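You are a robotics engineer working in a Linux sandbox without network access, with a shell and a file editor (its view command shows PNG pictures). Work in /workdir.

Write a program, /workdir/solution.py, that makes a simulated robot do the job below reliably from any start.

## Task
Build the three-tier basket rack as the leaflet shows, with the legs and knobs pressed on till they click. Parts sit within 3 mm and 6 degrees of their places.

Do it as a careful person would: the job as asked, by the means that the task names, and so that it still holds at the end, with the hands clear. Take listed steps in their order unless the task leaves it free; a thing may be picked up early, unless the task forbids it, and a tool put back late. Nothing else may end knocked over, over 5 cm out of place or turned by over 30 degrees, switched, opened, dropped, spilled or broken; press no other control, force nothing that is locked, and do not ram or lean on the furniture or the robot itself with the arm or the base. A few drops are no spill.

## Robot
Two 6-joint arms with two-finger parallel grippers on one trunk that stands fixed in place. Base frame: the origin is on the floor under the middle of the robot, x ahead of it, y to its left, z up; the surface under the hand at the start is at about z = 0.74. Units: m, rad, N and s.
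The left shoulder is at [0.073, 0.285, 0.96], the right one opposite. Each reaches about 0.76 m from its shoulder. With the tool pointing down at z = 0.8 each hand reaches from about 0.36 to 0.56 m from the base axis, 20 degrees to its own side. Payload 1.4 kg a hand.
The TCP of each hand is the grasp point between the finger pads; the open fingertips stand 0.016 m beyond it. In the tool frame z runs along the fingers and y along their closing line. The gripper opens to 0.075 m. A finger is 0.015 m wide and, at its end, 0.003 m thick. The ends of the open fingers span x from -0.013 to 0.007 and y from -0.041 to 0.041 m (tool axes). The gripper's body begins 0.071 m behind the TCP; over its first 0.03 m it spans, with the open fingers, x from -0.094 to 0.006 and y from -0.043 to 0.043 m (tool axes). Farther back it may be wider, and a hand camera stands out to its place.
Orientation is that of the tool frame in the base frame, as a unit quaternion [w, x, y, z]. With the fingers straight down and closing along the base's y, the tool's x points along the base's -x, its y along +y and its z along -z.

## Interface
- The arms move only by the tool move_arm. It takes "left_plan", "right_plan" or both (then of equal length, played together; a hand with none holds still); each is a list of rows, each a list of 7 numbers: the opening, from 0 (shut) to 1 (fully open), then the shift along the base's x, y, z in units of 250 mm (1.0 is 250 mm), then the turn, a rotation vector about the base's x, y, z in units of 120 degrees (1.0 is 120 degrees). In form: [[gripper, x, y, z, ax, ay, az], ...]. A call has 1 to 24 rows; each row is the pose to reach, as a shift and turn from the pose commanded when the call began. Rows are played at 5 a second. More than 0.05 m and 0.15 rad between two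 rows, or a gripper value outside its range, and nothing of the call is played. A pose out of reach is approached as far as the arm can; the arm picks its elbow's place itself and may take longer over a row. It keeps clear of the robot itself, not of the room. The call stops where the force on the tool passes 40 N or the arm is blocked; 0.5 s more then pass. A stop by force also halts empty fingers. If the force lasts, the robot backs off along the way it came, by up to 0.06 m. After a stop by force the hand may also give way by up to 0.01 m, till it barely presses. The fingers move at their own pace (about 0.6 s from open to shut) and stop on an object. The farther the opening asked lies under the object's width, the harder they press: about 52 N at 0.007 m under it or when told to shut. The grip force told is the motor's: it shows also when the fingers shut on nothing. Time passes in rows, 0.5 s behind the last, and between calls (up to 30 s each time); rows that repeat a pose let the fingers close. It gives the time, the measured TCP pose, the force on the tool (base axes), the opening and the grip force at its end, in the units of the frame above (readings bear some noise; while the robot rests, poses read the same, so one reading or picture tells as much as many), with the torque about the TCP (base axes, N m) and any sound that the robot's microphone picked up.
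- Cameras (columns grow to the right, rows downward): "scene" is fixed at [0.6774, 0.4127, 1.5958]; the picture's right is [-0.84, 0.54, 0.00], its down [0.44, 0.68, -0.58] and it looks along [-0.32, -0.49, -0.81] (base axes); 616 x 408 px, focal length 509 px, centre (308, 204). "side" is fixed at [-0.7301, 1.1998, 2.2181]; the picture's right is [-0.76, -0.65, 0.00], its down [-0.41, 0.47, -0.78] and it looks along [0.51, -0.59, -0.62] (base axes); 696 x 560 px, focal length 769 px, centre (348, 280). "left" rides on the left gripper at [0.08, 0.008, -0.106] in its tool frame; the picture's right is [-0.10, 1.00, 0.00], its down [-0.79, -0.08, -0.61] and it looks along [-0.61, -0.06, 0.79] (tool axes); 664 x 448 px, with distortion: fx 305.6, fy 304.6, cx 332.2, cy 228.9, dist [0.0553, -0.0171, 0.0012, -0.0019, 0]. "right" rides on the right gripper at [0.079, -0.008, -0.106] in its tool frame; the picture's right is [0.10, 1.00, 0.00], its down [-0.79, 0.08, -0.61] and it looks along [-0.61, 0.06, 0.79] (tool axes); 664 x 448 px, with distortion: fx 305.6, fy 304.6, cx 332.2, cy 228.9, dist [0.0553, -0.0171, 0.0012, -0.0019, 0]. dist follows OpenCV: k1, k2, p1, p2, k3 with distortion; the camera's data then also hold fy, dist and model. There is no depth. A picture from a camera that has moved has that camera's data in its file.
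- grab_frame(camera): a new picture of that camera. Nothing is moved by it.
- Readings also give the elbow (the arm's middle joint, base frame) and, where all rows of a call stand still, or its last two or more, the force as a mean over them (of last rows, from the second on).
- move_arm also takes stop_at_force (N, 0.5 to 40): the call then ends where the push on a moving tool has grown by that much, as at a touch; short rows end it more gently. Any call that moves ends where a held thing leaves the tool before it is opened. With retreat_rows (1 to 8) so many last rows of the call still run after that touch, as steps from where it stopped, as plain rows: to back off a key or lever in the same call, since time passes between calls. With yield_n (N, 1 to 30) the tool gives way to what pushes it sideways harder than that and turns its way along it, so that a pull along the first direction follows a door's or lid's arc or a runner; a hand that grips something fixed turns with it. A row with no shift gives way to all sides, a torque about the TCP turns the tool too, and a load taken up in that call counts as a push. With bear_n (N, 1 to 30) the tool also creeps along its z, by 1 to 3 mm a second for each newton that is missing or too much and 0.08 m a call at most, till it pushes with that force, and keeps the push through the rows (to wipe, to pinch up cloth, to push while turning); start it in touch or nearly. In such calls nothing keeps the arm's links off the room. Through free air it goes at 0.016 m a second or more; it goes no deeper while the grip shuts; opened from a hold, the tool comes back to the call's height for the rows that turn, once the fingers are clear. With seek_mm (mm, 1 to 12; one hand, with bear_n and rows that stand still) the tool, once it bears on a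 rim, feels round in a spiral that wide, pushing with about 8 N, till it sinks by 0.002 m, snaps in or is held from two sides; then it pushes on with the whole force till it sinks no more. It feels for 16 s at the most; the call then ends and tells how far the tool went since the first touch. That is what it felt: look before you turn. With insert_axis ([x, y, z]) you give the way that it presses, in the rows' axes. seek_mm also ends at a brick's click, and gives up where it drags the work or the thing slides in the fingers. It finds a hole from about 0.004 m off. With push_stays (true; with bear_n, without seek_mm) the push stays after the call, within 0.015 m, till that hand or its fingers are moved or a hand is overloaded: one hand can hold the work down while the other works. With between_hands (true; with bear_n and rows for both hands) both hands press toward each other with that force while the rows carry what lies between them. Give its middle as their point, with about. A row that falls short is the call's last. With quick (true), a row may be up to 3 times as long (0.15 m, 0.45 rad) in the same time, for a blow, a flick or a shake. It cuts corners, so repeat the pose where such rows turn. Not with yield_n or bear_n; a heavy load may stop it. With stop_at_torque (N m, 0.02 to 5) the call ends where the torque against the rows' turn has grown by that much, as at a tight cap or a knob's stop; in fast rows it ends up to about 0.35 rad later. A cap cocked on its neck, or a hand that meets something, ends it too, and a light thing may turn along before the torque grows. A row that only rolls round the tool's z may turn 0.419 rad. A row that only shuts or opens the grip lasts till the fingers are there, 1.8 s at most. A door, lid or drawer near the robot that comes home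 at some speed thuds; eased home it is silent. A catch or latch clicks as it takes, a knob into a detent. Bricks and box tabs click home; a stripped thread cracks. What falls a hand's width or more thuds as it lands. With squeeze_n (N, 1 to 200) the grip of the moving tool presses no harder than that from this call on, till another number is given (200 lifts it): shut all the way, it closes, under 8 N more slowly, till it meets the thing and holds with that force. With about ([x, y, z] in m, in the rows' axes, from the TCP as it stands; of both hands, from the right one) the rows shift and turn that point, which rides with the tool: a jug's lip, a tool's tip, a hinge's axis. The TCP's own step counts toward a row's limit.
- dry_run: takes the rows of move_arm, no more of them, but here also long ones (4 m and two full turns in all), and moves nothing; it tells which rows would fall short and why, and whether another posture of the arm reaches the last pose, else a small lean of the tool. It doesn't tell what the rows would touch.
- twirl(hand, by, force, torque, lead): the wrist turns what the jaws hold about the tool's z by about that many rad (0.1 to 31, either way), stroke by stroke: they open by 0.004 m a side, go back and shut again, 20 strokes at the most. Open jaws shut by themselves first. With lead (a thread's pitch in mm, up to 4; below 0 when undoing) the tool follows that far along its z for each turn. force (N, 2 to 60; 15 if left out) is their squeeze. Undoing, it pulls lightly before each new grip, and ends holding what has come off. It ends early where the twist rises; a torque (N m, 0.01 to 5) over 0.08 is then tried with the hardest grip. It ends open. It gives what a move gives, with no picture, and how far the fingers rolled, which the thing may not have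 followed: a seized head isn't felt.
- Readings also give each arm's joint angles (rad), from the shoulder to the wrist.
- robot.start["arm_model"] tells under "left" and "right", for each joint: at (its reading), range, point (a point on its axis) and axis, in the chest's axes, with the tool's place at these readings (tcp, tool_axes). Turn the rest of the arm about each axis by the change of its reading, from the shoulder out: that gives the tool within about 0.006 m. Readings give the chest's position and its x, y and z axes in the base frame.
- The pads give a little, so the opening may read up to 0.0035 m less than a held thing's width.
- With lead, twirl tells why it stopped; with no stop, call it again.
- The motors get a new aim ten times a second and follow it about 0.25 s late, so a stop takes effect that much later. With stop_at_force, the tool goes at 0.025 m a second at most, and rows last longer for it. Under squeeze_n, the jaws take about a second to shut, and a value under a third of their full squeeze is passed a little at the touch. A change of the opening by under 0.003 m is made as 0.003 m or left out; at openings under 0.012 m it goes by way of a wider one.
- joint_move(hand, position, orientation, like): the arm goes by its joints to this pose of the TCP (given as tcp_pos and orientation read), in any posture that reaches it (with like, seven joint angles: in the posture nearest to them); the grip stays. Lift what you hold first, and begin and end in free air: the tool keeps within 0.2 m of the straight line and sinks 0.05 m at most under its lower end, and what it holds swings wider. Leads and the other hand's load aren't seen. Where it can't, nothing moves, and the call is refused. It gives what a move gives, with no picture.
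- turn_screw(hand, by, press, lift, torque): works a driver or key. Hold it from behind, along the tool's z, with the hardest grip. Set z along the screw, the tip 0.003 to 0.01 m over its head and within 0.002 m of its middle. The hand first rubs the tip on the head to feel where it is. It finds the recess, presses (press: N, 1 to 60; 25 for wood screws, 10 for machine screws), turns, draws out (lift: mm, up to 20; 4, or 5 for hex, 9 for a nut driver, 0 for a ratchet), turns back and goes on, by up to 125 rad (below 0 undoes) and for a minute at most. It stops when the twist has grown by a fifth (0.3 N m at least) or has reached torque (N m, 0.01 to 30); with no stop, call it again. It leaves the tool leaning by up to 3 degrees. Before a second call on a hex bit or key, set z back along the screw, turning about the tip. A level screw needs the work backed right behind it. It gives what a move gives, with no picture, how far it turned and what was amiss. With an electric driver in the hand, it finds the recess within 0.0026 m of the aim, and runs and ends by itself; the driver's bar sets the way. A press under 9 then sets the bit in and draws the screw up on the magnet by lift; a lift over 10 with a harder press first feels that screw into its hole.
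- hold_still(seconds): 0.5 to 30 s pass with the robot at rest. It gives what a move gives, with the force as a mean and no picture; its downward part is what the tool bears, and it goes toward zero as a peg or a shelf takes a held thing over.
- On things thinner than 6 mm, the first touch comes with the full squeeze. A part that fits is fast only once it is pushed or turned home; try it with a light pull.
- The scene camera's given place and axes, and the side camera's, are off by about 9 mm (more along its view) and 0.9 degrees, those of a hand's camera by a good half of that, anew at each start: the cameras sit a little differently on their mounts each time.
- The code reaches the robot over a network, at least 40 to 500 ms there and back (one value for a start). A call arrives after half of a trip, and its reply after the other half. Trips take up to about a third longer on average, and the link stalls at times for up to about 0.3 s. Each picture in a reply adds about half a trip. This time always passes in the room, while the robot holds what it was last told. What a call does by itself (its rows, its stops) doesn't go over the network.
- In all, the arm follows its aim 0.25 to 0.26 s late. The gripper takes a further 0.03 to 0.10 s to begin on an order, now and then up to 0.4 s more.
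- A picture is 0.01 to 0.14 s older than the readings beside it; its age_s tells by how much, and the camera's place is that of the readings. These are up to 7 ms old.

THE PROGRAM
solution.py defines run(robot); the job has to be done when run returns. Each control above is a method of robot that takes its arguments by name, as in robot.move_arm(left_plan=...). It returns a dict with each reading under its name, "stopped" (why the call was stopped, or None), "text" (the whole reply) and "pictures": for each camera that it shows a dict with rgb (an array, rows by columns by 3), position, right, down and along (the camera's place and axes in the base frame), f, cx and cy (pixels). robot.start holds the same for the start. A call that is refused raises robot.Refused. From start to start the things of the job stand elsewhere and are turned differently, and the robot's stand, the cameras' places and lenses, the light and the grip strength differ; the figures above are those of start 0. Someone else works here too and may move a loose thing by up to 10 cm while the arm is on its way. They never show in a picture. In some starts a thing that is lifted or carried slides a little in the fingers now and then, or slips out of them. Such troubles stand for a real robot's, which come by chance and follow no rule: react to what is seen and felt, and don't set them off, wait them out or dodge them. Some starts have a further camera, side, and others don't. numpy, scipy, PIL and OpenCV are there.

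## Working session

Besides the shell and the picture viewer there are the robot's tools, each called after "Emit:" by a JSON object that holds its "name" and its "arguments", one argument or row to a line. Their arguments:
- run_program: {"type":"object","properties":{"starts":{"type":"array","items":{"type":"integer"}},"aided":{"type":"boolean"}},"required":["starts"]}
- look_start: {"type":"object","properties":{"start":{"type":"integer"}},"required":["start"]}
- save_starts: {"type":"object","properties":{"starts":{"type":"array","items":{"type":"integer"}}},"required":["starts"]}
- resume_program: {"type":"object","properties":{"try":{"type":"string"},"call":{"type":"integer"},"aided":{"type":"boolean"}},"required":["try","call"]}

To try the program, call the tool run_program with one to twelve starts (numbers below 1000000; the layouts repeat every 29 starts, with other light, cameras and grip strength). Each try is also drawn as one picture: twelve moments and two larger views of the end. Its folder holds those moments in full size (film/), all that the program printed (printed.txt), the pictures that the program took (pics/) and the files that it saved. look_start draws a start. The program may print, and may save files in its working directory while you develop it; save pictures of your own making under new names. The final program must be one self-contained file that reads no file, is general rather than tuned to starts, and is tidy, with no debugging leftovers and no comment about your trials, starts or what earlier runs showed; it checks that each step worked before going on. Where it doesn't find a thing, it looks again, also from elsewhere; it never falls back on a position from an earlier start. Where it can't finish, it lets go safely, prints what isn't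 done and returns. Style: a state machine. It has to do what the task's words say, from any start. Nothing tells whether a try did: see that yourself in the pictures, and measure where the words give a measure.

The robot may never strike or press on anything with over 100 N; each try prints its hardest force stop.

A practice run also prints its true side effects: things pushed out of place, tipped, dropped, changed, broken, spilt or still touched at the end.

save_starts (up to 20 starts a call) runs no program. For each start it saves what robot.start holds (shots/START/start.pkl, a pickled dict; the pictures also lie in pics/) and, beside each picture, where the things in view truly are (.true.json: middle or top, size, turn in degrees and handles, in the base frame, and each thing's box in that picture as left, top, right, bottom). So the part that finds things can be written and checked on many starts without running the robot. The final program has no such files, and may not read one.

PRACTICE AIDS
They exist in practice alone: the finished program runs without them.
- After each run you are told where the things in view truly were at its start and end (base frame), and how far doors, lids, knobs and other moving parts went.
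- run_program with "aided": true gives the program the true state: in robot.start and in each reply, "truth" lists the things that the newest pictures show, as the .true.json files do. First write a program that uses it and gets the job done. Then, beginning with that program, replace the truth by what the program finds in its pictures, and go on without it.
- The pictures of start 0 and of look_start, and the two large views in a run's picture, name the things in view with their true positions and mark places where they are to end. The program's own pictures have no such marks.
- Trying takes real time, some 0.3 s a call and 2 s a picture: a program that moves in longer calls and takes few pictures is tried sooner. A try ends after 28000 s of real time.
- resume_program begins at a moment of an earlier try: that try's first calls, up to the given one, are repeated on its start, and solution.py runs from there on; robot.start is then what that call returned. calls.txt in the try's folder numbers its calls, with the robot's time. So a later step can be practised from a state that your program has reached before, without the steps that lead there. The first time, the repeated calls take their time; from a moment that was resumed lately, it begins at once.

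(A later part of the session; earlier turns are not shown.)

Emit:
{"name": "run_program", "arguments": {
  "starts": [30,31,33,35,36,37,39,42,43,46,52,53]
}}

```text
start 30: the program ran to its end; ended at 827 s after 416 calls; force stops 8, the hardest at 51 N; side effects: none; picture: runs/024_start30/film.png
truly, at the start (base frame, m): rack basket middle [0.508, -0.19, 0.767], turned -91.0 degrees; basket divider middle [0.368, -0.484, 0.771], turned -101.0 degrees; rack basket middle [0.638, 0.073, 0.767], turned 96.0 degrees; basket divider middle [0.403, -0.491, 0.771], turned -101.0 degrees; rack basket middle [0.682, -0.556, 0.767], turned -145.0 degrees; basket divider middle [0.439, -0.498, 0.771], turned -101.0 degrees; cutlery cup middle [0.545, -0.378, 0.762], turned -41.0 degrees; cutlery cup middle [0.632, -0.229, 0.762], turned 122.0 degrees; rack leg middle [0.468, 0.213, 0.75], turned -174.0 degrees; rack leg middle [0.643, 0.234, 0.75], turned -107.0 degrees; rack leg middle [0.346, 0.088, 0.75], turned -129.0 degrees; rack leg middle [0.315, -0.049, 0.75], turned 97.0 degrees; rack leg middle [0.382, -0.106, 0.75], turned -166.0 degrees; rack leg middle [0.624, -0.088, 0.75], turned -116.0 degrees; rack leg middle [0.401, 0.018, 0.75], turned -13.0 degrees; rack leg middle [0.475, 0.111, 0.75], turned -29.0 degrees
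truly, at the end (base frame, m): rack basket middle [0.442, -0.058, 0.767], turned -89.0 degrees; basket divider middle [0.442, -0.059, 0.769], turned 2.0 degrees; rack basket middle [0.443, -0.059, 0.869], turned 91.0 degrees; basket divider middle [0.442, -0.059, 0.871], turned 1.0 degrees; rack basket middle [0.523, -0.599, 0.767], turned -125.0 degrees; basket divider middle [0.439, -0.498, 0.771], turned -101.0 degrees; cutlery cup middle [0.545, -0.378, 0.762], turned -41.0 degrees; cutlery cup middle [0.632, -0.229, 0.762], turned 122.0 degrees; rack leg middle [0.505, -0.147, 0.92], turned 109.0 degrees; rack leg middle [0.381, 0.029, 0.92], turned -126.0 degrees; rack leg middle [0.5, 0.033, 0.818], turned 151.0 degrees; rack leg middle [0.505, -0.147, 0.818], turned -158.0 degrees; rack leg middle [0.38, 0.03, 0.818], turned -112.0 degrees; rack leg middle [0.385, -0.15, 0.92], turned 140.0 degrees; rack leg middle [0.385, -0.15, 0.818], turned 144.0 degrees; rack leg middle [0.501, 0.033, 0.92], turned -43.0 degrees
e
the left arm was stopped: stopped in row 10 (left hand): the force on the tool passed its limit at 40 N (the readings are from after the stop); the commanded pose is now the measured one
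the left arm was stopped: stopped in row 18 (left hand): the force on the tool passed its limit at 40 N (the readings are from after the stop); the commanded pose is now the measured one
the left arm was stopped: stopped in row 18 (left hand): the force on the tool passed its limit at 40 N (the readings are from after the stop); the commanded pose is now the measured one
the left arm was stopped: stopped in row 11 (left hand): the force on the tool passed its limit at 40 N (the readings are from after the stop); the commanded pose is now the measured one
the left arm was stopped: stopped in row 12 (left hand): the force on the tool passed its limit at 45 N (the readings are from after the stop); the commanded pose is now the measured one
the left arm was stopped: stopped in row 4 (left hand): the force on the tool passed its limit at 40 N (the readings are from after the stop); the commanded pose is now the measured one
the left arm was stopped: stopped in row 7 (left hand): the force on the tool passed its limit at 51 N (the readings are from after the stop); the commanded pose is now the measured one
a move was refused: row 1 steps farther than a row can; nothing moved
a move was refused: row 1 steps farther than a row can; nothing moved
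a move was refused: row 1 steps farther than a row can; nothing moved
a move was refused: row 1 steps farther than a row can; nothing moved
a move was refused: row 1 steps farther than a row can; nothing moved
a move was refused: row 1 steps farther than a row can; nothing moved
a move was refused: row 1 steps farther than a row can; nothing moved
a move was refused: row 1 steps farther than a row can; nothing moved
a move was refused: row 1 steps farther than a row can; nothing moved
a move was refused: row 1 steps farther than a row can; nothing moved
a move was refused: row 1 steps farther than a row can; nothing moved
a move was refused: row 1 steps farther than a row can; nothing moved
a move was refused: row 1 steps farther than a row can; nothing moved
a move was refused: row 1 steps farther than a row can; nothing moved
a move was refused: row 1 steps farther than a row can; nothing moved
Not done: red basket, white divider, black knob, black knob, black knob, black knob, blue cup, blue cup
calls 416 sim 826.9 cpu 69 real 1183

start 31: the program ran to its end; ended at 1235 s after 516 calls; force stops 0; side effects: none; picture: runs/024_start31/film.png
truly, at the start (base frame, m): rack basket middle [0.457, -0.136, 0.767], turned 88.0 degrees; basket divider middle [0.345, -0.47, 0.771], turned -82.0 degrees; rack basket middle [0.512, 0.221, 0.767], turned 94.0 degrees; basket divider middle [0.381, -0.464, 0.771], turned -82.0 degrees; rack basket middle [0.643, -0.442, 0.767], turned 49.0 degrees; basket divider middle [0.417, -0.459, 0.771], turned -82.0 degrees; cutlery cup middle [0.463, 0.047, 0.762], turned 32.0 degrees; cutlery cup middle [0.316, -0.223, 0.762], turned 80.0 degrees; rack leg middle [0.291, 0.3, 0.75], turned -146.0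 degrees; rack leg middle [0.325, 0.192, 0.75], turned 83.0 degrees; rack leg middle [0.324, -0.042, 0.75], turned -29.0 degrees; rack leg middle [0.342, 0.094, 0.75], turned 143.0 degrees; rack leg middle [0.442, 0.391, 0.75], turned 96.0 degrees; rack leg middle [0.253, 0.183, 0.75], turned -140.0 degrees; rack leg middle [0.326, -0.118, 0.75], turned 150.0 degrees; rack leg middle [0.638, -0.135, 0.75], turned 3.0 degrees
truly, at the end (base frame, m): rack basket middle [0.468, -0.049, 0.767], turned 90.0 degrees; basket divider middle [0.469, -0.049, 0.769], turned 0.0 degrees; rack basket middle [0.468, -0.05, 0.869], turned 90.0 degrees; basket divider middle [0.469, -0.049, 0.871], turned 0.0 degrees; rack basket middle [0.468, -0.05, 0.971], turned 90.0 degrees; basket divider middle [0.468, -0.05, 0.973], turned 0.0 degrees; cutlery cup middle [0.467, 0.059, 0.966], turned 180.0 degrees; cutlery cup middle [0.469, -0.159, 0.966], turned 0.0 degrees; rack leg middle [0.528, -0.14, 0.92], turned -72.0 degrees; rack leg middle [0.528, -0.139, 0.818], turned 133.0 degrees; rack leg middle [0.408, 0.04, 0.92], turned -38.0 degrees; rack leg middle [0.409, 0.041, 0.818], turned -121.0 degrees; rack leg middle [0.529, 0.041, 0.818], turned 149.0 degrees; rack leg middle [0.528, 0.04, 0.92], turned -53.0 degrees; rack leg middle [0.408, -0.14, 0.92], turned -109.0 degrees; rack leg middle [0.408, -0.139, 0.818], turned 142.0 degrees
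the leg has slid in the fingers
there is no room to grip the leg that way
the leg can't be made out where it was
The rack is built.
calls 516 sim 1235.2 cpu 94 real 1759

start 33: the program ran to its end; ended at 1186 s after 495 calls; force stops 0; side effects: none; picture: runs/024_start33/film.png
truly, at the start (base frame, m): rack basket middle [0.46, -0.1, 0.767], turned -90.0 degrees; basket divider middle [0.283, -0.438, 0.771], turned -77.0 degrees; rack basket middle [0.573, 0.165, 0.767], turned -72.0 degrees; basket divider middle [0.318, -0.43, 0.771], turned -77.0 degrees; rack basket middle [0.663, -0.413, 0.767], turned 54.0 degrees; basket divider middle [0.354, -0.422, 0.771], turned -77.0 degrees; cutlery cup middle [0.274, -0.048, 0.762], turned -44.0 degrees; cutlery cup middle [0.422, 0.048, 0.762], turned -91.0 degrees; rack leg middle [0.452, 0.322, 0.75], turned 142.0 degrees; rack leg middle [0.368, 0.026, 0.75], turned -102.0 degrees; rack leg middle [0.401, 0.23, 0.75], turned 162.0 degrees; rack leg middle [0.43, 0.132, 0.75], turned 75.0 degrees; rack leg middle [0.329, 0.049, 0.75], turned 64.0 degrees; rack leg middle [0.322, 0.116, 0.75], turned 27.0 degrees; rack leg middle [0.345, -0.123, 0.75], turned -101.0 degrees; rack leg middle [0.263, 0.201, 0.75], turned 28.0 degrees
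truly, at the end (base frame, m): rack basket middle [0.468, -0.063, 0.767], turned -100.0 degrees; basket divider middle [0.467, -0.063, 0.973], turned -9.0 degrees; rack basket middle [0.468, -0.063, 0.869], turned -99.0 degrees; basket divider middle [0.467, -0.064, 0.871], turned -9.0 degrees; rack basket middle [0.467, -0.063, 0.971], turned 81.0 degrees; basket divider middle [0.468, -0.064, 0.769], turned -10.0 degrees; cutlery cup middle [0.274, -0.048, 0.762], turned -44.0 degrees; cutlery cup middle [0.407, -0.281, 0.762], turned -23.0 degrees; rack leg middle [0.513, -0.162, 0.92], turned 143.0 degrees; rack leg middle [0.394, -0.143, 0.92], turned 19.0 degrees; rack leg middle [0.423, 0.035, 0.818], turned 128.0 degrees; rack leg middle [0.541, 0.016, 0.92], turned 151.0 degrees; rack leg middle [0.394, -0.142, 0.818], turned 131.0 degrees; rack leg middle [0.542, 0.015, 0.818], turned 151.0 degrees; rack leg middle [0.423, 0.035, 0.92], turned -141.0 degrees; rack leg middle [0.512, -0.162, 0.818], turned 121.0 degrees
there is no room to grip the knob that way
there is no room to grip the knob that way
there is no way to bring a black knob to its place
there is no way to bring a black knob to its place
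there is no way to bring a black knob to its place
there is no way to bring a black knob to its place
there is no way to bring a black knob to its place
there is no way to bring a black knob to its place
there is no way to bring a black knob to its place
there is no way to bring a black knob to its place
there is no way to bring a black knob to its place
there is no way to bring a black knob to its place
there is no room to grip the knob that way
there is no way to bring a black knob to its place
there is no way to bring a black knob to its place
there is no way to bring a black knob to its place
Not done: black knob, blue cup, blue cup
calls 495 sim 1185.8 cpu 83 real 1670

start 35: the program ran to its end; ended at 1265 s after 531 calls; force stops 0; side effects: none; picture: runs/024_start35/film.png
truly, at the start (base frame, m): rack basket middle [0.51, -0.2, 0.767], turned -90.0 degrees; basket divider middle [0.328, -0.517, 0.771], turned -92.0 degrees; rack basket middle [0.607, 0.028, 0.767], turned -96.0 degrees; basket divider middle [0.364, -0.519, 0.771], turned -92.0 degrees; rack basket middle [0.514, -0.548, 0.767], turned 91.0 degrees; basket divider middle [0.4, -0.52, 0.771], turned -92.0 degrees; cutlery cup middle [0.495, 0.186, 0.762], turned 81.0 degrees; cutlery cup middle [0.65, -0.398, 0.762], turned -34.0 degrees; rack leg middle [0.309, -0.099, 0.75], turned 82.0 degrees; rack leg middle [0.459, -0.038, 0.75], turned 33.0 degrees; rack leg middle [0.419, 0.134, 0.75], turned -59.0 degrees; rack leg middle [0.378, 0.053, 0.75], turned -176.0 degrees; rack leg middle [0.549, 0.191, 0.75], turned -90.0 degrees; rack leg middle [0.362, 0.217, 0.75], turned -78.0 degrees; rack leg middle [0.385, -0.046, 0.75], turned 7.0 degrees; rack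 leg middle [0.383, -0.282, 0.75], turned -53.0 degrees
truly, at the end (base frame, m): rack basket middle [0.431, -0.072, 0.767], turned -91.0 degrees; basket divider middle [0.431, -0.072, 0.769], turned -1.0 degrees; rack basket middle [0.431, -0.072, 0.869], turned -91.0 degrees; basket divider middle [0.431, -0.072, 0.871], turned -1.0 degrees; rack basket middle [0.431, -0.072, 0.971], turned 89.0 degrees; basket divider middle [0.431, -0.072, 0.973], turned -1.0 degrees; cutlery cup middle [0.433, 0.037, 0.966], turned 179.0 degrees; cutlery cup middle [0.428, -0.182, 0.966], turned -1.0 degrees; rack leg middle [0.37, -0.161, 0.92], turned 109.0 degrees; rack leg middle [0.37, -0.161, 0.818], turned 154.0 degrees; rack leg middle [0.492, 0.017, 0.92], turned 26.0 degrees; rack leg middle [0.49, -0.163, 0.818], turned 108.0 degrees; rack leg middle [0.372, 0.019, 0.92], turned 96.0 degrees; rack leg middle [0.493, 0.017, 0.818], turned 148.0 degrees; rack leg middle [0.49, -0.163, 0.92], turned -162.0 degrees; rack leg middle [0.373, 0.019, 0.818], turned -142.0 degrees
the basket can't be made out where it was
the fingers didn't get the leg
the leg can't be made out where it was
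the leg in the fingers can't be made out
the leg in the fingers can't be made out
The rack is built.
calls 531 sim 1264.5 cpu 83 real 1821

start 36: the program ran to its end; ended at 996 s after 485 calls; force stops 0; side effects: none; picture: runs/024_start36/film.png
truly, at the start (base frame, m): rack basket middle [0.495, -0.077, 0.767], turned -92.0 degrees; basket divider middle [0.275, -0.368, 0.771], turned -97.0 degrees; rack basket middle [0.635, 0.245, 0.767], turned -18.0 degrees; basket divider middle [0.311, -0.373, 0.771], turned -97.0 degrees; rack basket middle [0.576, -0.34, 0.767], turned -68.0 degrees; basket divider middle [0.347, -0.377, 0.771], turned -97.0 degrees; cutlery cup middle [0.495, 0.074, 0.762], turned -172.0 degrees; cutlery cup middle [0.347, -0.114, 0.762], turned -106.0 degrees; rack leg middle [0.268, 0.226, 0.75], turned 138.0 degrees; rack leg middle [0.312, 0.325, 0.75], turned 6.0 degrees; rack leg middle [0.323, 0.104, 0.75], turned 103.0 degrees; rack leg middle [0.609, 0.001, 0.75], turned 12.0 degrees; rack leg middle [0.276, 0.038, 0.75], turned -87.0 degrees; rack leg middle [0.437, 0.163, 0.75], turned 87.0 degrees; rack leg middle [0.34, 0.216, 0.75], turned 70.0 degrees; rack leg middle [0.438, 0.336, 0.75], turned 69.0 degrees
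truly, at the end (base frame, m): rack basket middle [0.463, -0.073, 0.767], turned -80.0 degrees; basket divider middle [0.463, -0.074, 0.973], turned 10.0 degrees; rack basket middle [0.463, -0.073, 0.869], turned -80.0 degrees; basket divider middle [0.464, -0.074, 0.769], turned 10.0 degrees; rack basket middle [0.463, -0.074, 0.971], turned -80.0 degrees; basket divider middle [0.463, -0.073, 0.871], turned 10.0 degrees; cutlery cup middle [0.446, 0.034, 0.966], turned -170.0 degrees; cutlery cup middle [0.481, -0.182, 0.966], turned 10.0 degrees; rack leg middle [0.537, -0.152, 0.92], turned -70.0 degrees; rack leg middle [0.419, -0.172, 0.818], turned 119.0 degrees; rack leg middle [0.389, 0.005, 0.92], turned 131.0 degrees; rack leg middle [0.507, 0.026, 0.818], turned -115.0 degrees; rack leg middle [0.507, 0.025, 0.92], turned 146.0 degrees; rack leg middle [0.388, 0.005, 0.818], turned 139.0 degrees; rack leg middle [0.537, -0.152, 0.818], turned 140.0 degrees; rack leg middle [0.419, -0.172, 0.92], turned 111.0 degrees
there is no room to grip the leg that way
The rack is built.
calls 485 sim 996.1 cpu 67 real 1508

start 37: the program ran to its end; ended at 1358 s after 581 calls; force stops 0; side effects: none; picture: runs/024_start37/film.png
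truly, at the start (base frame, m): rack basket middle [0.519, -0.078, 0.767], turned 89.0 degrees; basket divider middle [0.391, -0.469, 0.771], turned -100.0 degrees; rack basket middle [0.636, 0.155, 0.767], turned -85.0 degrees; basket divider middle [0.426, -0.475, 0.771], turned -100.0 degrees; rack basket middle [0.731, -0.453, 0.767], turned 88.0 degrees; basket divider middle [0.462, -0.482, 0.771], turned -100.0 degrees; cutlery cup middle [0.679, -0.125, 0.762], turned -6.0 degrees; cutlery cup middle [0.389, -0.156, 0.762], turned -90.0 degrees; rack leg middle [0.435, 0.294, 0.75], turned -137.0 degrees; rack leg middle [0.473, 0.15, 0.75], turned 77.0 degrees; rack leg middle [0.366, -0.004, 0.75], turned -170.0 degrees; rack leg middle [0.467, -0.316, 0.75], turned -74.0 degrees; rack leg middle [0.695, 0.014, 0.75], turned -143.0 degrees; rack leg middle [0.367, 0.108, 0.75], turned 52.0 degrees; rack leg middle [0.408, -0.083, 0.75], turned -103.0 degrees; rack leg middle [0.495, 0.226, 0.75], turned 179.0 degrees
truly, at the end (base frame, m): rack basket middle [0.464, -0.071, 0.767], turned 92.0 degrees; basket divider middle [0.464, -0.071, 0.769], turned 2.0 degrees; rack basket middle [0.464, -0.072, 0.869], turned -88.0 degrees; basket divider middle [0.464, -0.072, 0.871], turned 2.0 degrees; rack basket middle [0.464, -0.073, 0.971], turned 92.0 degrees; basket divider middle [0.464, -0.072, 0.973], turned 2.0 degrees; cutlery cup middle [0.468, -0.182, 0.966], turned 2.0 degrees; cutlery cup middle [0.46, 0.037, 0.966], turned -178.0 degrees; rack leg middle [0.521, 0.02, 0.92], turned -60.0 degrees; rack leg middle [0.407, -0.164, 0.818], turned 111.0 degrees; rack leg middle [0.52, 0.021, 0.818], turned 105.0 degrees; rack leg middle [0.401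, 0.016, 0.92], turned -128.0 degrees; rack leg middle [0.408, -0.164, 0.92], turned -133.0 degrees; rack leg middle [0.527, -0.159, 0.818], turned 134.0 degrees; rack leg middle [0.4, 0.016, 0.818], turned -149.0 degrees; rack leg middle [0.528, -0.16, 0.92], turned 101.0 degrees
the leg can't be made out where it was
The rack is built.
calls 581 sim 1357.9 cpu 93 real 1899

start 39: the program ran to its end; ended at 1067 s after 522 calls; force stops 0; side effects: none; picture: runs/024_start39/film.png
truly, at the start (base frame, m): rack basket middle [0.527, -0.051, 0.767], turned -89.0 degrees; basket divider middle [0.342, -0.374, 0.771], turned -96.0 degrees; rack basket middle [0.479, 0.409, 0.767], turned 93.0 degrees; basket divider middle [0.378, -0.378, 0.771], turned -96.0 degrees; rack basket middle [0.644, -0.328, 0.767], turned 86.0 degrees; basket divider middle [0.414, -0.381, 0.771], turned -96.0 degrees; cutlery cup middle [0.327, 0.001, 0.762], turned -122.0 degrees; cutlery cup middle [0.67, 0.101, 0.762], turned -99.0 degrees; rack leg middle [0.341, 0.339, 0.75], turned -144.0 degrees; rack leg middle [0.331, 0.156, 0.75], turned 5.0 degrees; rack leg middle [0.43, -0.23, 0.75], turned -67.0 degrees; rack leg middle [0.47, 0.089, 0.75], turned -130.0 degrees; rack leg middle [0.547, 0.114, 0.75], turned -140.0 degrees; rack leg middle [0.369, 0.418, 0.75], turned -91.0 degrees; rack leg middle [0.416, 0.241, 0.75], turned -112.0 degrees; rack leg middle [0.489, 0.198, 0.75], turned -142.0 degrees
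truly, at the end (base frame, m): rack basket middle [0.45, -0.037, 0.767], turned -89.0 degrees; basket divider middle [0.45, -0.037, 0.769], turned 1.0 degrees; rack basket middle [0.45, -0.037, 0.869], turned 91.0 degrees; basket divider middle [0.45, -0.036, 0.871], turned 1.0 degrees; rack basket middle [0.45, -0.037, 0.971], turned 91.0 degrees; basket divider middle [0.451, -0.037, 0.973], turned 1.0 degrees; cutlery cup middle [0.452, -0.146, 0.966], turned 1.0 degrees; cutlery cup middle [0.448, 0.072, 0.966], turned -179.0 degrees; rack leg middle [0.389, 0.053, 0.818], turned 140.0 degrees; rack leg middle [0.509, 0.054, 0.818], turned 149.0 degrees; rack leg middle [0.389, 0.053, 0.92], turned -131.0 degrees; rack leg middle [0.39, -0.127, 0.818], turned 142.0 degrees; rack leg middle [0.391, -0.127, 0.92], turned -70.0 degrees; rack leg middle [0.509, 0.054, 0.92], turned 150.0 degrees; rack leg middle [0.51, -0.126, 0.818], turned 139.0 degrees; rack leg middle [0.511, -0.126, 0.92], turned -68.0 degrees
there is no room to grip the leg that way
there is no room to grip the leg that way
the leg can't be made out where it was
The rack is built.
calls 522 sim 1066.7 cpu 72 real 1607

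start 42: the program ran to its end; ended at 1102 s after 532 calls; force stops 0; side effects: none; picture: runs/024_start42/film.png
truly, at the start (base frame, m): rack basket middle [0.511, -0.173, 0.767], turned -97.0 degrees; basket divider middle [0.383, -0.478, 0.771], turned -82.0 degrees; rack basket middle [0.631, 0.151, 0.767], turned -93.0 degrees; basket divider middle [0.419, -0.473, 0.771], turned -82.0 degrees; rack basket middle [0.578, -0.49, 0.767], turned 93.0 degrees; basket divider middle [0.454, -0.469, 0.771], turned -82.0 degrees; cutlery cup middle [0.665, -0.116, 0.762], turned 72.0 degrees; cutlery cup middle [0.348, -0.19, 0.762], turned 89.0 degrees; rack leg middle [0.33, -0.069, 0.75], turned 163.0 degrees; rack leg middle [0.338, 0.051, 0.75], turned -110.0 degrees; rack leg middle [0.5, 0.168, 0.75], turned 75.0 degrees; rack leg middle [0.434, 0.091, 0.75], turned -113.0 degrees; rack leg middle [0.444, -0.007, 0.75], turned -98.0 degrees; rack leg middle [0.376, -0.078, 0.75], turned 31.0 degrees; rack leg middle [0.429, 0.266, 0.75], turned -105.0 degrees; rack leg middle [0.368, 0.186, 0.75], turned -111.0 degrees
truly, at the end (base frame, m): rack basket middle [0.466, -0.086, 0.767], turned -79.0 degrees; basket divider middle [0.467, -0.086, 0.769], turned 11.0 degrees; rack basket middle [0.466, -0.086, 0.869], turned -79.0 degrees; basket divider middle [0.466, -0.086, 0.871], turned 11.0 degrees; rack basket middle [0.466, -0.087, 0.971], turned 101.0 degrees; basket divider middle [0.466, -0.087, 0.973], turned 11.0 degrees; cutlery cup middle [0.447, 0.021, 0.966], turned -169.0 degrees; cutlery cup middle [0.485, -0.194, 0.966], turned 11.0 degrees; rack leg middle [0.39, -0.009, 0.92], turned 40.0 degrees;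 rack leg middle [0.424, -0.186, 0.818], turned 128.0 degrees; rack leg middle [0.508, 0.013, 0.92], turned 150.0 degrees; rack leg middle [0.424, -0.186, 0.92], turned -67.0 degrees; rack leg middle [0.542, -0.163, 0.92], turned 142.0 degrees; rack leg middle [0.39, -0.009, 0.818], turned 130.0 degrees; rack leg middle [0.542, -0.163, 0.818], turned 141.0 degrees; rack leg middle [0.508, 0.014, 0.818], turned 149.0 degrees
The rack is built.
calls 532 sim 1102.3 cpu 74 real 1628

start 43: the program ran to its end; ended at 2064 s after 790 calls; force stops 0; side effects: rk leg5 on the floor; picture: runs/024_start43/film.png
truly, at the start (base frame, m): rack basket middle [0.56, -0.2, 0.767], turned -90.0 degrees; basket divider middle [0.409, -0.544, 0.771], turned -87.0 degrees; rack basket middle [0.619, 0.193, 0.767], turned -95.0 degrees; basket divider middle [0.445, -0.542, 0.771], turned -87.0 degrees; rack basket middle [0.706, -0.472, 0.767], turned -91.0 degrees; basket divider middle [0.481, -0.54, 0.771], turned -87.0 degrees; cutlery cup middle [0.619, -0.017, 0.762], turned -174.0 degrees; cutlery cup middle [0.4, -0.343, 0.762], turned 92.0 degrees; rack leg middle [0.427, 0.106, 0.75], turned 0.0 degrees; rack leg middle [0.421, -0.046, 0.75], turned 19.0 degrees; rack leg middle [0.374, 0.044, 0.75], turned 92.0 degrees; rack leg middle [0.523, 0.041, 0.75], turned 32.0 degrees; rack leg middle [0.421, -0.188, 0.75], turned 2.0 degrees; rack leg middle [0.497, 0.234, 0.75], turned -86.0 degrees; rack leg middle [0.441, 0.034, 0.75], turned 18.0 degrees; rack leg middle [0.708, -0.213, 0.75], turned 37.0 degrees
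truly, at the end (base frame, m): rack basket middle [0.427, -0.038, 0.767], turned -90.0 degrees; basket divider middle [0.427, -0.038, 0.769], turned 0.0 degrees; rack basket middle [0.427, -0.038, 0.869], turned -90.0 degrees; basket divider middle [0.427, -0.038, 0.871], turned 0.0 degrees; rack basket middle [0.706, -0.472, 0.767], turned -91.0 degrees; basket divider middle [0.482, -0.54, 0.771], turned -87.0 degrees; cutlery cup middle [0.576, 0.013, 0.762], turned -178.0 degrees; cutlery cup middle [0.4, -0.343, 0.762], turned 92.0 degrees; rack leg middle [0.487, 0.052, 0.92], turned 172.0 degrees; rack leg middle [0.487, -0.128, 0.818], turned 140.0 degrees; rack leg middle [0.487, 0.052, 0.818], turned 140.0 degrees; rack leg middle [0.367, 0.052, 0.818], turned -119.0 degrees; rack leg middle [0.486, -0.128, 0.92], turned 158.0 degrees; rack leg middle [0.292, 0.179, 0.01], turned -156.0 degrees; rack leg middle [0.367, -0.128, 0.818], turned 95.0 degrees; rack leg middle [0.366, -0.127, 0.92], turned 87.0 degrees
the leg has slid in the fingers
there is no room to grip the leg that way
the leg has slid in the fingers
the leg has slipped out of the left hand
no white leg can be found
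no white leg can be found
no white leg can be found
no white leg can be found
no white leg can be found
no white leg can be found
no white leg can be found
no white leg can be found
no white leg can be found
no white leg can be found
no white leg can be found
no white leg can be found
no white leg can be found
no white leg can be found
no white leg can be found
Not done: white leg, red basket, white divider, black knob, black knob, black knob, black knob, blue cup, blue cup
calls 790 sim 2064.0 cpu 195 real 2454

start 46: the program ran to its end; ended at 999 s after 421 calls; force stops 1, the hardest at 43 N; side effects: rk knob1 on the floor; picture: runs/024_start46/film.png
truly, at the start (base frame, m): rack basket middle [0.661, -0.063, 0.767], turned 92.0 degrees; basket divider middle [0.44, -0.342, 0.771], turned -103.0 degrees; rack basket middle [0.685, 0.174, 0.767], turned -178.0 degrees; basket divider middle [0.475, -0.35, 0.771], turned -103.0 degrees; rack basket middle [0.752, -0.393, 0.767], turned -129.0 degrees; basket divider middle [0.51, -0.359, 0.771], turned -103.0 degrees; cutlery cup middle [0.53, 0.155, 0.762], turned -58.0 degrees; cutlery cup middle [0.512, -0.217, 0.762], turned 173.0 degrees; rack leg middle [0.464, 0.421, 0.75], turned 114.0 degrees; rack leg middle [0.577, 0.308, 0.75], turned 27.0 degrees; rack leg middle [0.4, 0.177, 0.75], turned 75.0 degrees; rack leg middle [0.482, 0.28, 0.75], turned 135.0 degrees; rack leg middle [0.46, -0.035, 0.75], turned 159.0 degrees; rack leg middle [0.441, 0.353, 0.75], turned -178.0 degrees; rack leg middle [0.656, 0.357, 0.75], turned -91.0 degrees; rack leg middle [0.482, -0.127, 0.75], turned -52.0 degrees
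truly, at the end (base frame, m): rack basket middle [0.529, -0.045, 0.767], turned 98.0 degrees; basket divider middle [0.587, -0.248, 0.763], turned -96.0 degrees; rack basket middle [0.685, 0.174, 0.767], turned -178.0 degrees; basket divider middle [0.592, -0.458, 0.741], turned 165.0 degrees; rack basket middle [0.752, -0.393, 0.767], turned -129.0 degrees; basket divider middle [0.512, -0.359, 0.771], turned -103.0 degrees; cutlery cup middle [0.53, 0.155, 0.762], turned -58.0 degrees; cutlery cup middle [0.512, -0.217, 0.762], turned 173.0 degrees; rack leg middle [0.464, 0.421, 0.75], turned 114.0 degrees; rack leg middle [0.452, 0.149, 0.75], turned 155.0 degrees; rack leg middle [0.4, 0.177, 0.75], turned 75.0 degrees; rack leg middle [0.482, 0.28, 0.75], turned 135.0 degrees; rack leg middle [0.426, 0.281, 0.75], turned -177.0 degrees; rack leg middle [0.441, 0.353, 0.75], turned -178.0 degrees; rack leg middle [0.583, 0.354, 0.75], turned -1.0 degrees; rack leg middle [0.618, -0.347, 0.75], turned 157.0 degrees
the divider has slid in the fingers
the green basket isn't where it was
the divider has slid in the fingers
the divider has slid in the fingers
the divider has slid in the fingers
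the divider has slid in the fingers
the divider has slid in the fingers
the left arm was stopped: stopped in row 16 (left hand): the force on the tool passed its limit at 43 N (the readings are from after the stop); the commanded pose is now the measured one
the divider has slid in the fingers
the divider has slid in the fingers
the divider has slid in the fingers
the left hand can't make out the divider
the left hand can't make out the divider
the left hand can't make out the divider
the left hand can't make out the divider
the divider has slid in the fingers
Not done: white divider, white leg, white leg, white leg, white leg, yellow basket, white divider, white leg, white leg, white leg, white leg, red basket, white divider, black knob, black knob, black knob, black knob, blue cup, blue cup
calls 421 sim 998.6 cpu 72 real 1544

start 52: the program ran to its end; ended at 1089 s after 492 calls; force stops 0; side effects: none; picture: runs/024_start52/film.png
truly, at the start (base frame, m): rack basket middle [0.559, -0.059, 0.767], turned 178.0 degrees; basket divider middle [0.414, -0.41, 0.771], turned -90.0 degrees; rack basket middle [0.576, 0.244, 0.767], turned 174.0 degrees; basket divider middle [0.45, -0.41, 0.771], turned -90.0 degrees; rack basket middle [0.617, -0.369, 0.767], turned 107.0 degrees; basket divider middle [0.486, -0.41, 0.771], turned -90.0 degrees; cutlery cup middle [0.413, 0.167, 0.762], turned 150.0 degrees; cutlery cup middle [0.392, -0.015, 0.762], turned 106.0 degrees; rack leg middle [0.348, 0.109, 0.75], turned 91.0 degrees; rack leg middle [0.719, 0.084, 0.75], turned 165.0 degrees; rack leg middle [0.624, 0.073, 0.75], turned -127.0 degrees; rack leg middle [0.42, 0.334, 0.75], turned 56.0 degrees; rack leg middle [0.539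, 0.071, 0.75], turned 2.0 degrees; rack leg middle [0.742, -0.064, 0.75], turned -101.0 degrees; rack leg middle [0.562, -0.164, 0.75], turned -79.0 degrees; rack leg middle [0.438, 0.071, 0.75], turned -20.0 degrees
truly, at the end (base frame, m): rack basket middle [0.442, -0.083, 0.767], turned 89.0 degrees; basket divider middle [0.442, -0.083, 0.769], turned -1.0 degrees; rack basket middle [0.441, -0.083, 0.869], turned 89.0 degrees; basket divider middle [0.441, -0.083, 0.871], turned -1.0 degrees; rack basket middle [0.617, -0.369, 0.767], turned 107.0 degrees; basket divider middle [0.486, -0.41, 0.771], turned -90.0 degrees; cutlery cup middle [0.413, 0.167, 0.762], turned 150.0 degrees; cutlery cup middle [0.412, -0.27, 0.762], turned -94.0 degrees; rack leg middle [0.38, -0.172, 0.818], turned -69.0 degrees; rack leg middle [0.719, 0.084, 0.75], turned 165.0 degrees; rack leg middle [0.5, -0.174, 0.818], turned 151.0 degrees; rack leg middle [0.502, 0.006, 0.92], turned 120.0 degrees; rack leg middle [0.503, 0.006, 0.818], turned 128.0 degrees; rack leg middle [0.759, -0.082, 0.75], turned -11.0 degrees; rack leg middle [0.5, -0.174, 0.92], turned -146.0 degrees; rack leg middle [0.383, 0.008, 0.818], turned 34.0 degrees
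the divider has slid in the fingers
there is no room to grip the leg that way
there is no room to grip the leg that way
there is no way to bring a white leg to its place
there is no way to bring a white leg to its place
there is no way to bring a white leg to its place
there is no way to bring a white leg to its place
there is no way to bring a white leg to its place
there is no way to bring a white leg to its place
there is no way to bring a white leg to its place
there is no way to bring a white leg to its place
there is no way to bring a white leg to its place
there is no way to bring a white leg to its place
there is no way to bring a white leg to its place
there is no way to bring a white leg to its place
there is no way to bring a white leg to its place
there is no way to bring a white leg to its place
there is no way to bring a white leg to its place
Not done: white leg, white leg, red basket, white divider, black knob, black knob, black knob, black knob, blue cup, blue cup
calls 492 sim 1088.7 cpu 85 real 1466

start 53: the program ran to its end; ended at 1394 s after 618 calls; force stops 0; side effects: none; picture: runs/024_start53/film.png
truly, at the start (base frame, m): rack basket middle [0.607, -0.115, 0.767], turned 162.0 degrees; basket divider middle [0.452, -0.298, 0.771], turned -91.0 degrees; rack basket middle [0.635, 0.23, 0.767], turned 79.0 degrees; basket divider middle [0.488, -0.299, 0.771], turned -91.0 degrees; rack basket middle [0.751, -0.337, 0.767], turned -14.0 degrees; basket divider middle [0.524, -0.3, 0.771], turned -91.0 degrees; cutlery cup middle [0.432, 0.264, 0.762], turned 65.0 degrees; cutlery cup middle [0.405, -0.155, 0.762], turned -170.0 degrees; rack leg middle [0.373, 0.16, 0.75], turned -46.0 degrees; rack leg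 middle [0.44, 0.106, 0.75], turned 176.0 degrees; rack leg middle [0.518, 0.05, 0.75], turned 1.0 degrees; rack leg middle [0.72, 0.425, 0.75], turned 128.0 degrees; rack leg middle [0.348, 0.286, 0.75], turned 144.0 degrees; rack leg middle [0.35, 0.076, 0.75], turned -120.0 degrees; rack leg middle [0.533, 0.413, 0.75], turned -120.0 degrees; rack leg middle [0.706, 0.074, 0.75], turned 149.0 degrees
truly, at the end (base frame, m): rack basket middle [0.453, -0.034, 0.767], turned 89.0 degrees; basket divider middle [0.454, -0.034, 0.769], turned 179.0 degrees; rack basket middle [0.453, -0.034, 0.869], turned 89.0 degrees; basket divider middle [0.454, -0.034, 0.871], turned 179.0 degrees; rack basket middle [0.453, -0.034, 0.971], turned 90.0 degrees; basket divider middle [0.454, -0.033, 0.973], turned 180.0 degrees; cutlery cup middle [0.453, -0.143, 0.966], turned 0.0 degrees; cutlery cup middle [0.453, 0.076, 0.966], turned 180.0 degrees; rack leg middle [0.514, 0.055, 0.92], turned 129.0 degrees; rack leg middle [0.512, -0.125, 0.818], turned 109.0 degrees; rack leg middle [0.394, 0.057, 0.92], turned 102.0 degrees; rack leg middle [0.392, -0.123, 0.818], turned -128.0 degrees; rack leg middle [0.394, 0.057, 0.818], turned 139.0 degrees; rack leg middle [0.514, 0.055, 0.818], turned 148.0 degrees; rack leg middle [0.512, -0.125, 0.92], turned 108.0 degrees; rack leg middle [0.392, -0.123, 0.92], turned -149.0 degrees
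there is no room to grip the leg that way
there is no room to grip the knob that way
something lies under the knob
The rack is built.
calls 618 sim 1394.1 cpu 95 real 1989
```

```bash
cd /workdir; sort -k2 -n tmp/mem.txt | tail -3; pkill -f 'while true' ; grep -n "PLAN\|PRINT" runs/024_start30/log.txt | cut -c1-200 | tail -42 | head -30
```

```text
10:01:21 3205 779 49 3686.02 301.598
10:05:21 3205 779 49 3686.2 301.598
09:50:21 3345 639 49 3857.57 322.973
381:[318 671s 58c] PRINT the left arm was stopped: stopped in row 18 (left hand): the force on the tool passed its limit at 40 N (the readings are from after the stop); the commanded pose is now the m
384:[318 671s 58c] PLAN RAKE knob [598. 404.] l c5.3 at[604. 405. 756.] tilt38 roll-87 pull60 beyond15
390:[322 681s 58c] PRINT the left arm was stopped: stopped in row 11 (left hand): the force on the tool passed its limit at 40 N (the readings are from after the stop); the commanded pose is now the m
393:[322 681s 58c] PLAN RAKE knob [598. 404.] l c6.2 at[598. 404. 756.] tilt50 roll94 pull60 beyond11
399:[326 690s 59c] PRINT the left arm was stopped: stopped in row 12 (left hand): the force on the tool passed its limit at 45 N (the readings are from after the stop); the commanded pose is now the m
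402:[326 690s 59c] PLAN RAKE knob [598. 404.] l c6.2 at[605. 405. 755.] tilt59 roll-69 pull60 beyond19
408:[330 700s 59c] PRINT the left arm was stopped: stopped in row 4 (left hand): the force on the tool passed its limit at 40 N (the readings are from after the stop); the commanded pose is now the me
411:[330 700s 59c] PLAN RAKE knob [598. 404.] l c6.8 at[604. 405. 756.] tilt38 roll-87 pull60 beyond15
418:[335 709s 59c] PRINT the left arm was stopped: stopped in row 7 (left hand): the force on the tool passed its limit at 51 N (the readings are from after the stop); the commanded pose is now the me
422:[335 709s 60c] PLAN white leg l c1.3 at[614. 228. 760.] tilt13 ->  spot l c0.6 at[398. 175. 760.] tilt9 grasp [-11.   0.  49.] [ 0.99  0.   -0.16]
445:[349 740s 61c] PLAN white leg l c1.0 at[371. 166. 760.] tilt27 ->  SEAT l c1.2 at[373.  36. 916.] tilt63 grasp [-11.   0.  32.] [ 0.89  0.   -0.45]
488:[369 776s 63c] PLAN red basket r c0.8 at[ 602. -611.  771.] tilt36 ->  SEAT r c0.7 at[ 443. -152.  973.] tilt36 grasp [93. -4. 31.] [ 0.    0.59 -0.81]
508:[384 800s 64c] PRINT a move was refused: row 1 steps farther than a row can; nothing moved
511:[384 800s 64c] PLAN red basket r c0.0 at[ 470. -711.  769.] tilt61 ->  SEAT r c1.4 at[ 443. -152.  970.] tilt35 grasp [93. -3. 27.] [-0.    0.58 -0.82]
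514:[386 801s 64c] PRINT a move was refused: row 1 steps farther than a row can; nothing moved
517:[386 801s 64c] PLAN red basket r c0.0 at[ 471. -711.  769.] tilt61 ->  SEAT r c2.4 at[ 443. -152.  970.] tilt35 grasp [93. -3. 27.] [-0.    0.58 -0.82]
520:[388 802s 64c] PRINT a move was refused: row 1 steps farther than a row can; nothing moved
524:[388 802s 64c] PLAN red basket r c0.0 at[ 471. -711.  769.] tilt61 ->  spot r c0.7 at[411. 129. 767.] tilt35 grasp [93. -3. 27.] [-0.    0.58 -0.82]
527:[390 804s 65c] PRINT a move was refused: row 1 steps farther than a row can; nothing moved
530:[390 804s 65c] PLAN red basket r c0.0 at[ 471. -711.  769.] tilt61 ->  SEAT r c3.4 at[ 443. -152.  970.] tilt35 grasp [93. -3. 27.] [-0.    0.58 -0.82]
533:[392 805s 65c] PRINT a move was refused: row 1 steps farther than a row can; nothing moved
536:[392 805s 65c] PLAN red basket r c0.0 at[ 471. -711.  769.] tilt61 -> pass r c0.1 at[339. 182. 840.] tilt29 l c0.2 at[300. 354. 900.] tilt30 -> SEAT l c0.7 at[439.  34. 974.] tilt36 grasp [93. -3.
539:[394 806s 65c] PRINT a move was refused: row 1 steps farther than a row can; nothing moved
543:[394 806s 65c] PLAN red basket r c0.0 at[ 471. -711.  769.] tilt61 ->  spot r c0.4 at[ 588. -543.  767.] tilt35 grasp [93. -3. 27.] [-0.    0.58 -0.82]
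546:[396 808s 65c] PRINT a move was refused: row 1 steps farther than a row can; nothing moved
549:[396 808s 66c] PLAN red basket r c0.0 at[ 470. -711.  769.] tilt60 -> pass r c0.3 at[369. 198. 871.] tilt43 l c0.2 at[379. 372. 935.] tilt43 -> SEAT l c0.7 at[439.  34. 974.] tilt36 grasp [93. -3.
552:[398 809s 66c] PRINT a move was refused: row 1 steps farther than a row can; nothing moved
555:[398 809s 66c] PLAN red basket r c0.0 at[ 470. -711.  769.] tilt60 -> pass r c0.1 at[369. 154. 834.] tilt29 l c0.2 at[394. 329. 891.] tilt30 -> SEAT l c0.7 at[439.  34. 974.] tilt36 grasp [93. -3.
558:[400 810s 66c] PRINT a move was refused: row 1 steps farther than a row can; nothing moved
562:[400 810s 67c] PLAN red basket r c0.0 at[ 470. -711.  769.] tilt60 ->  spot r c0.5 at[ 559. -679.  767.] tilt35 grasp [93. -3. 27.] [-0.    0.58 -0.82]
```

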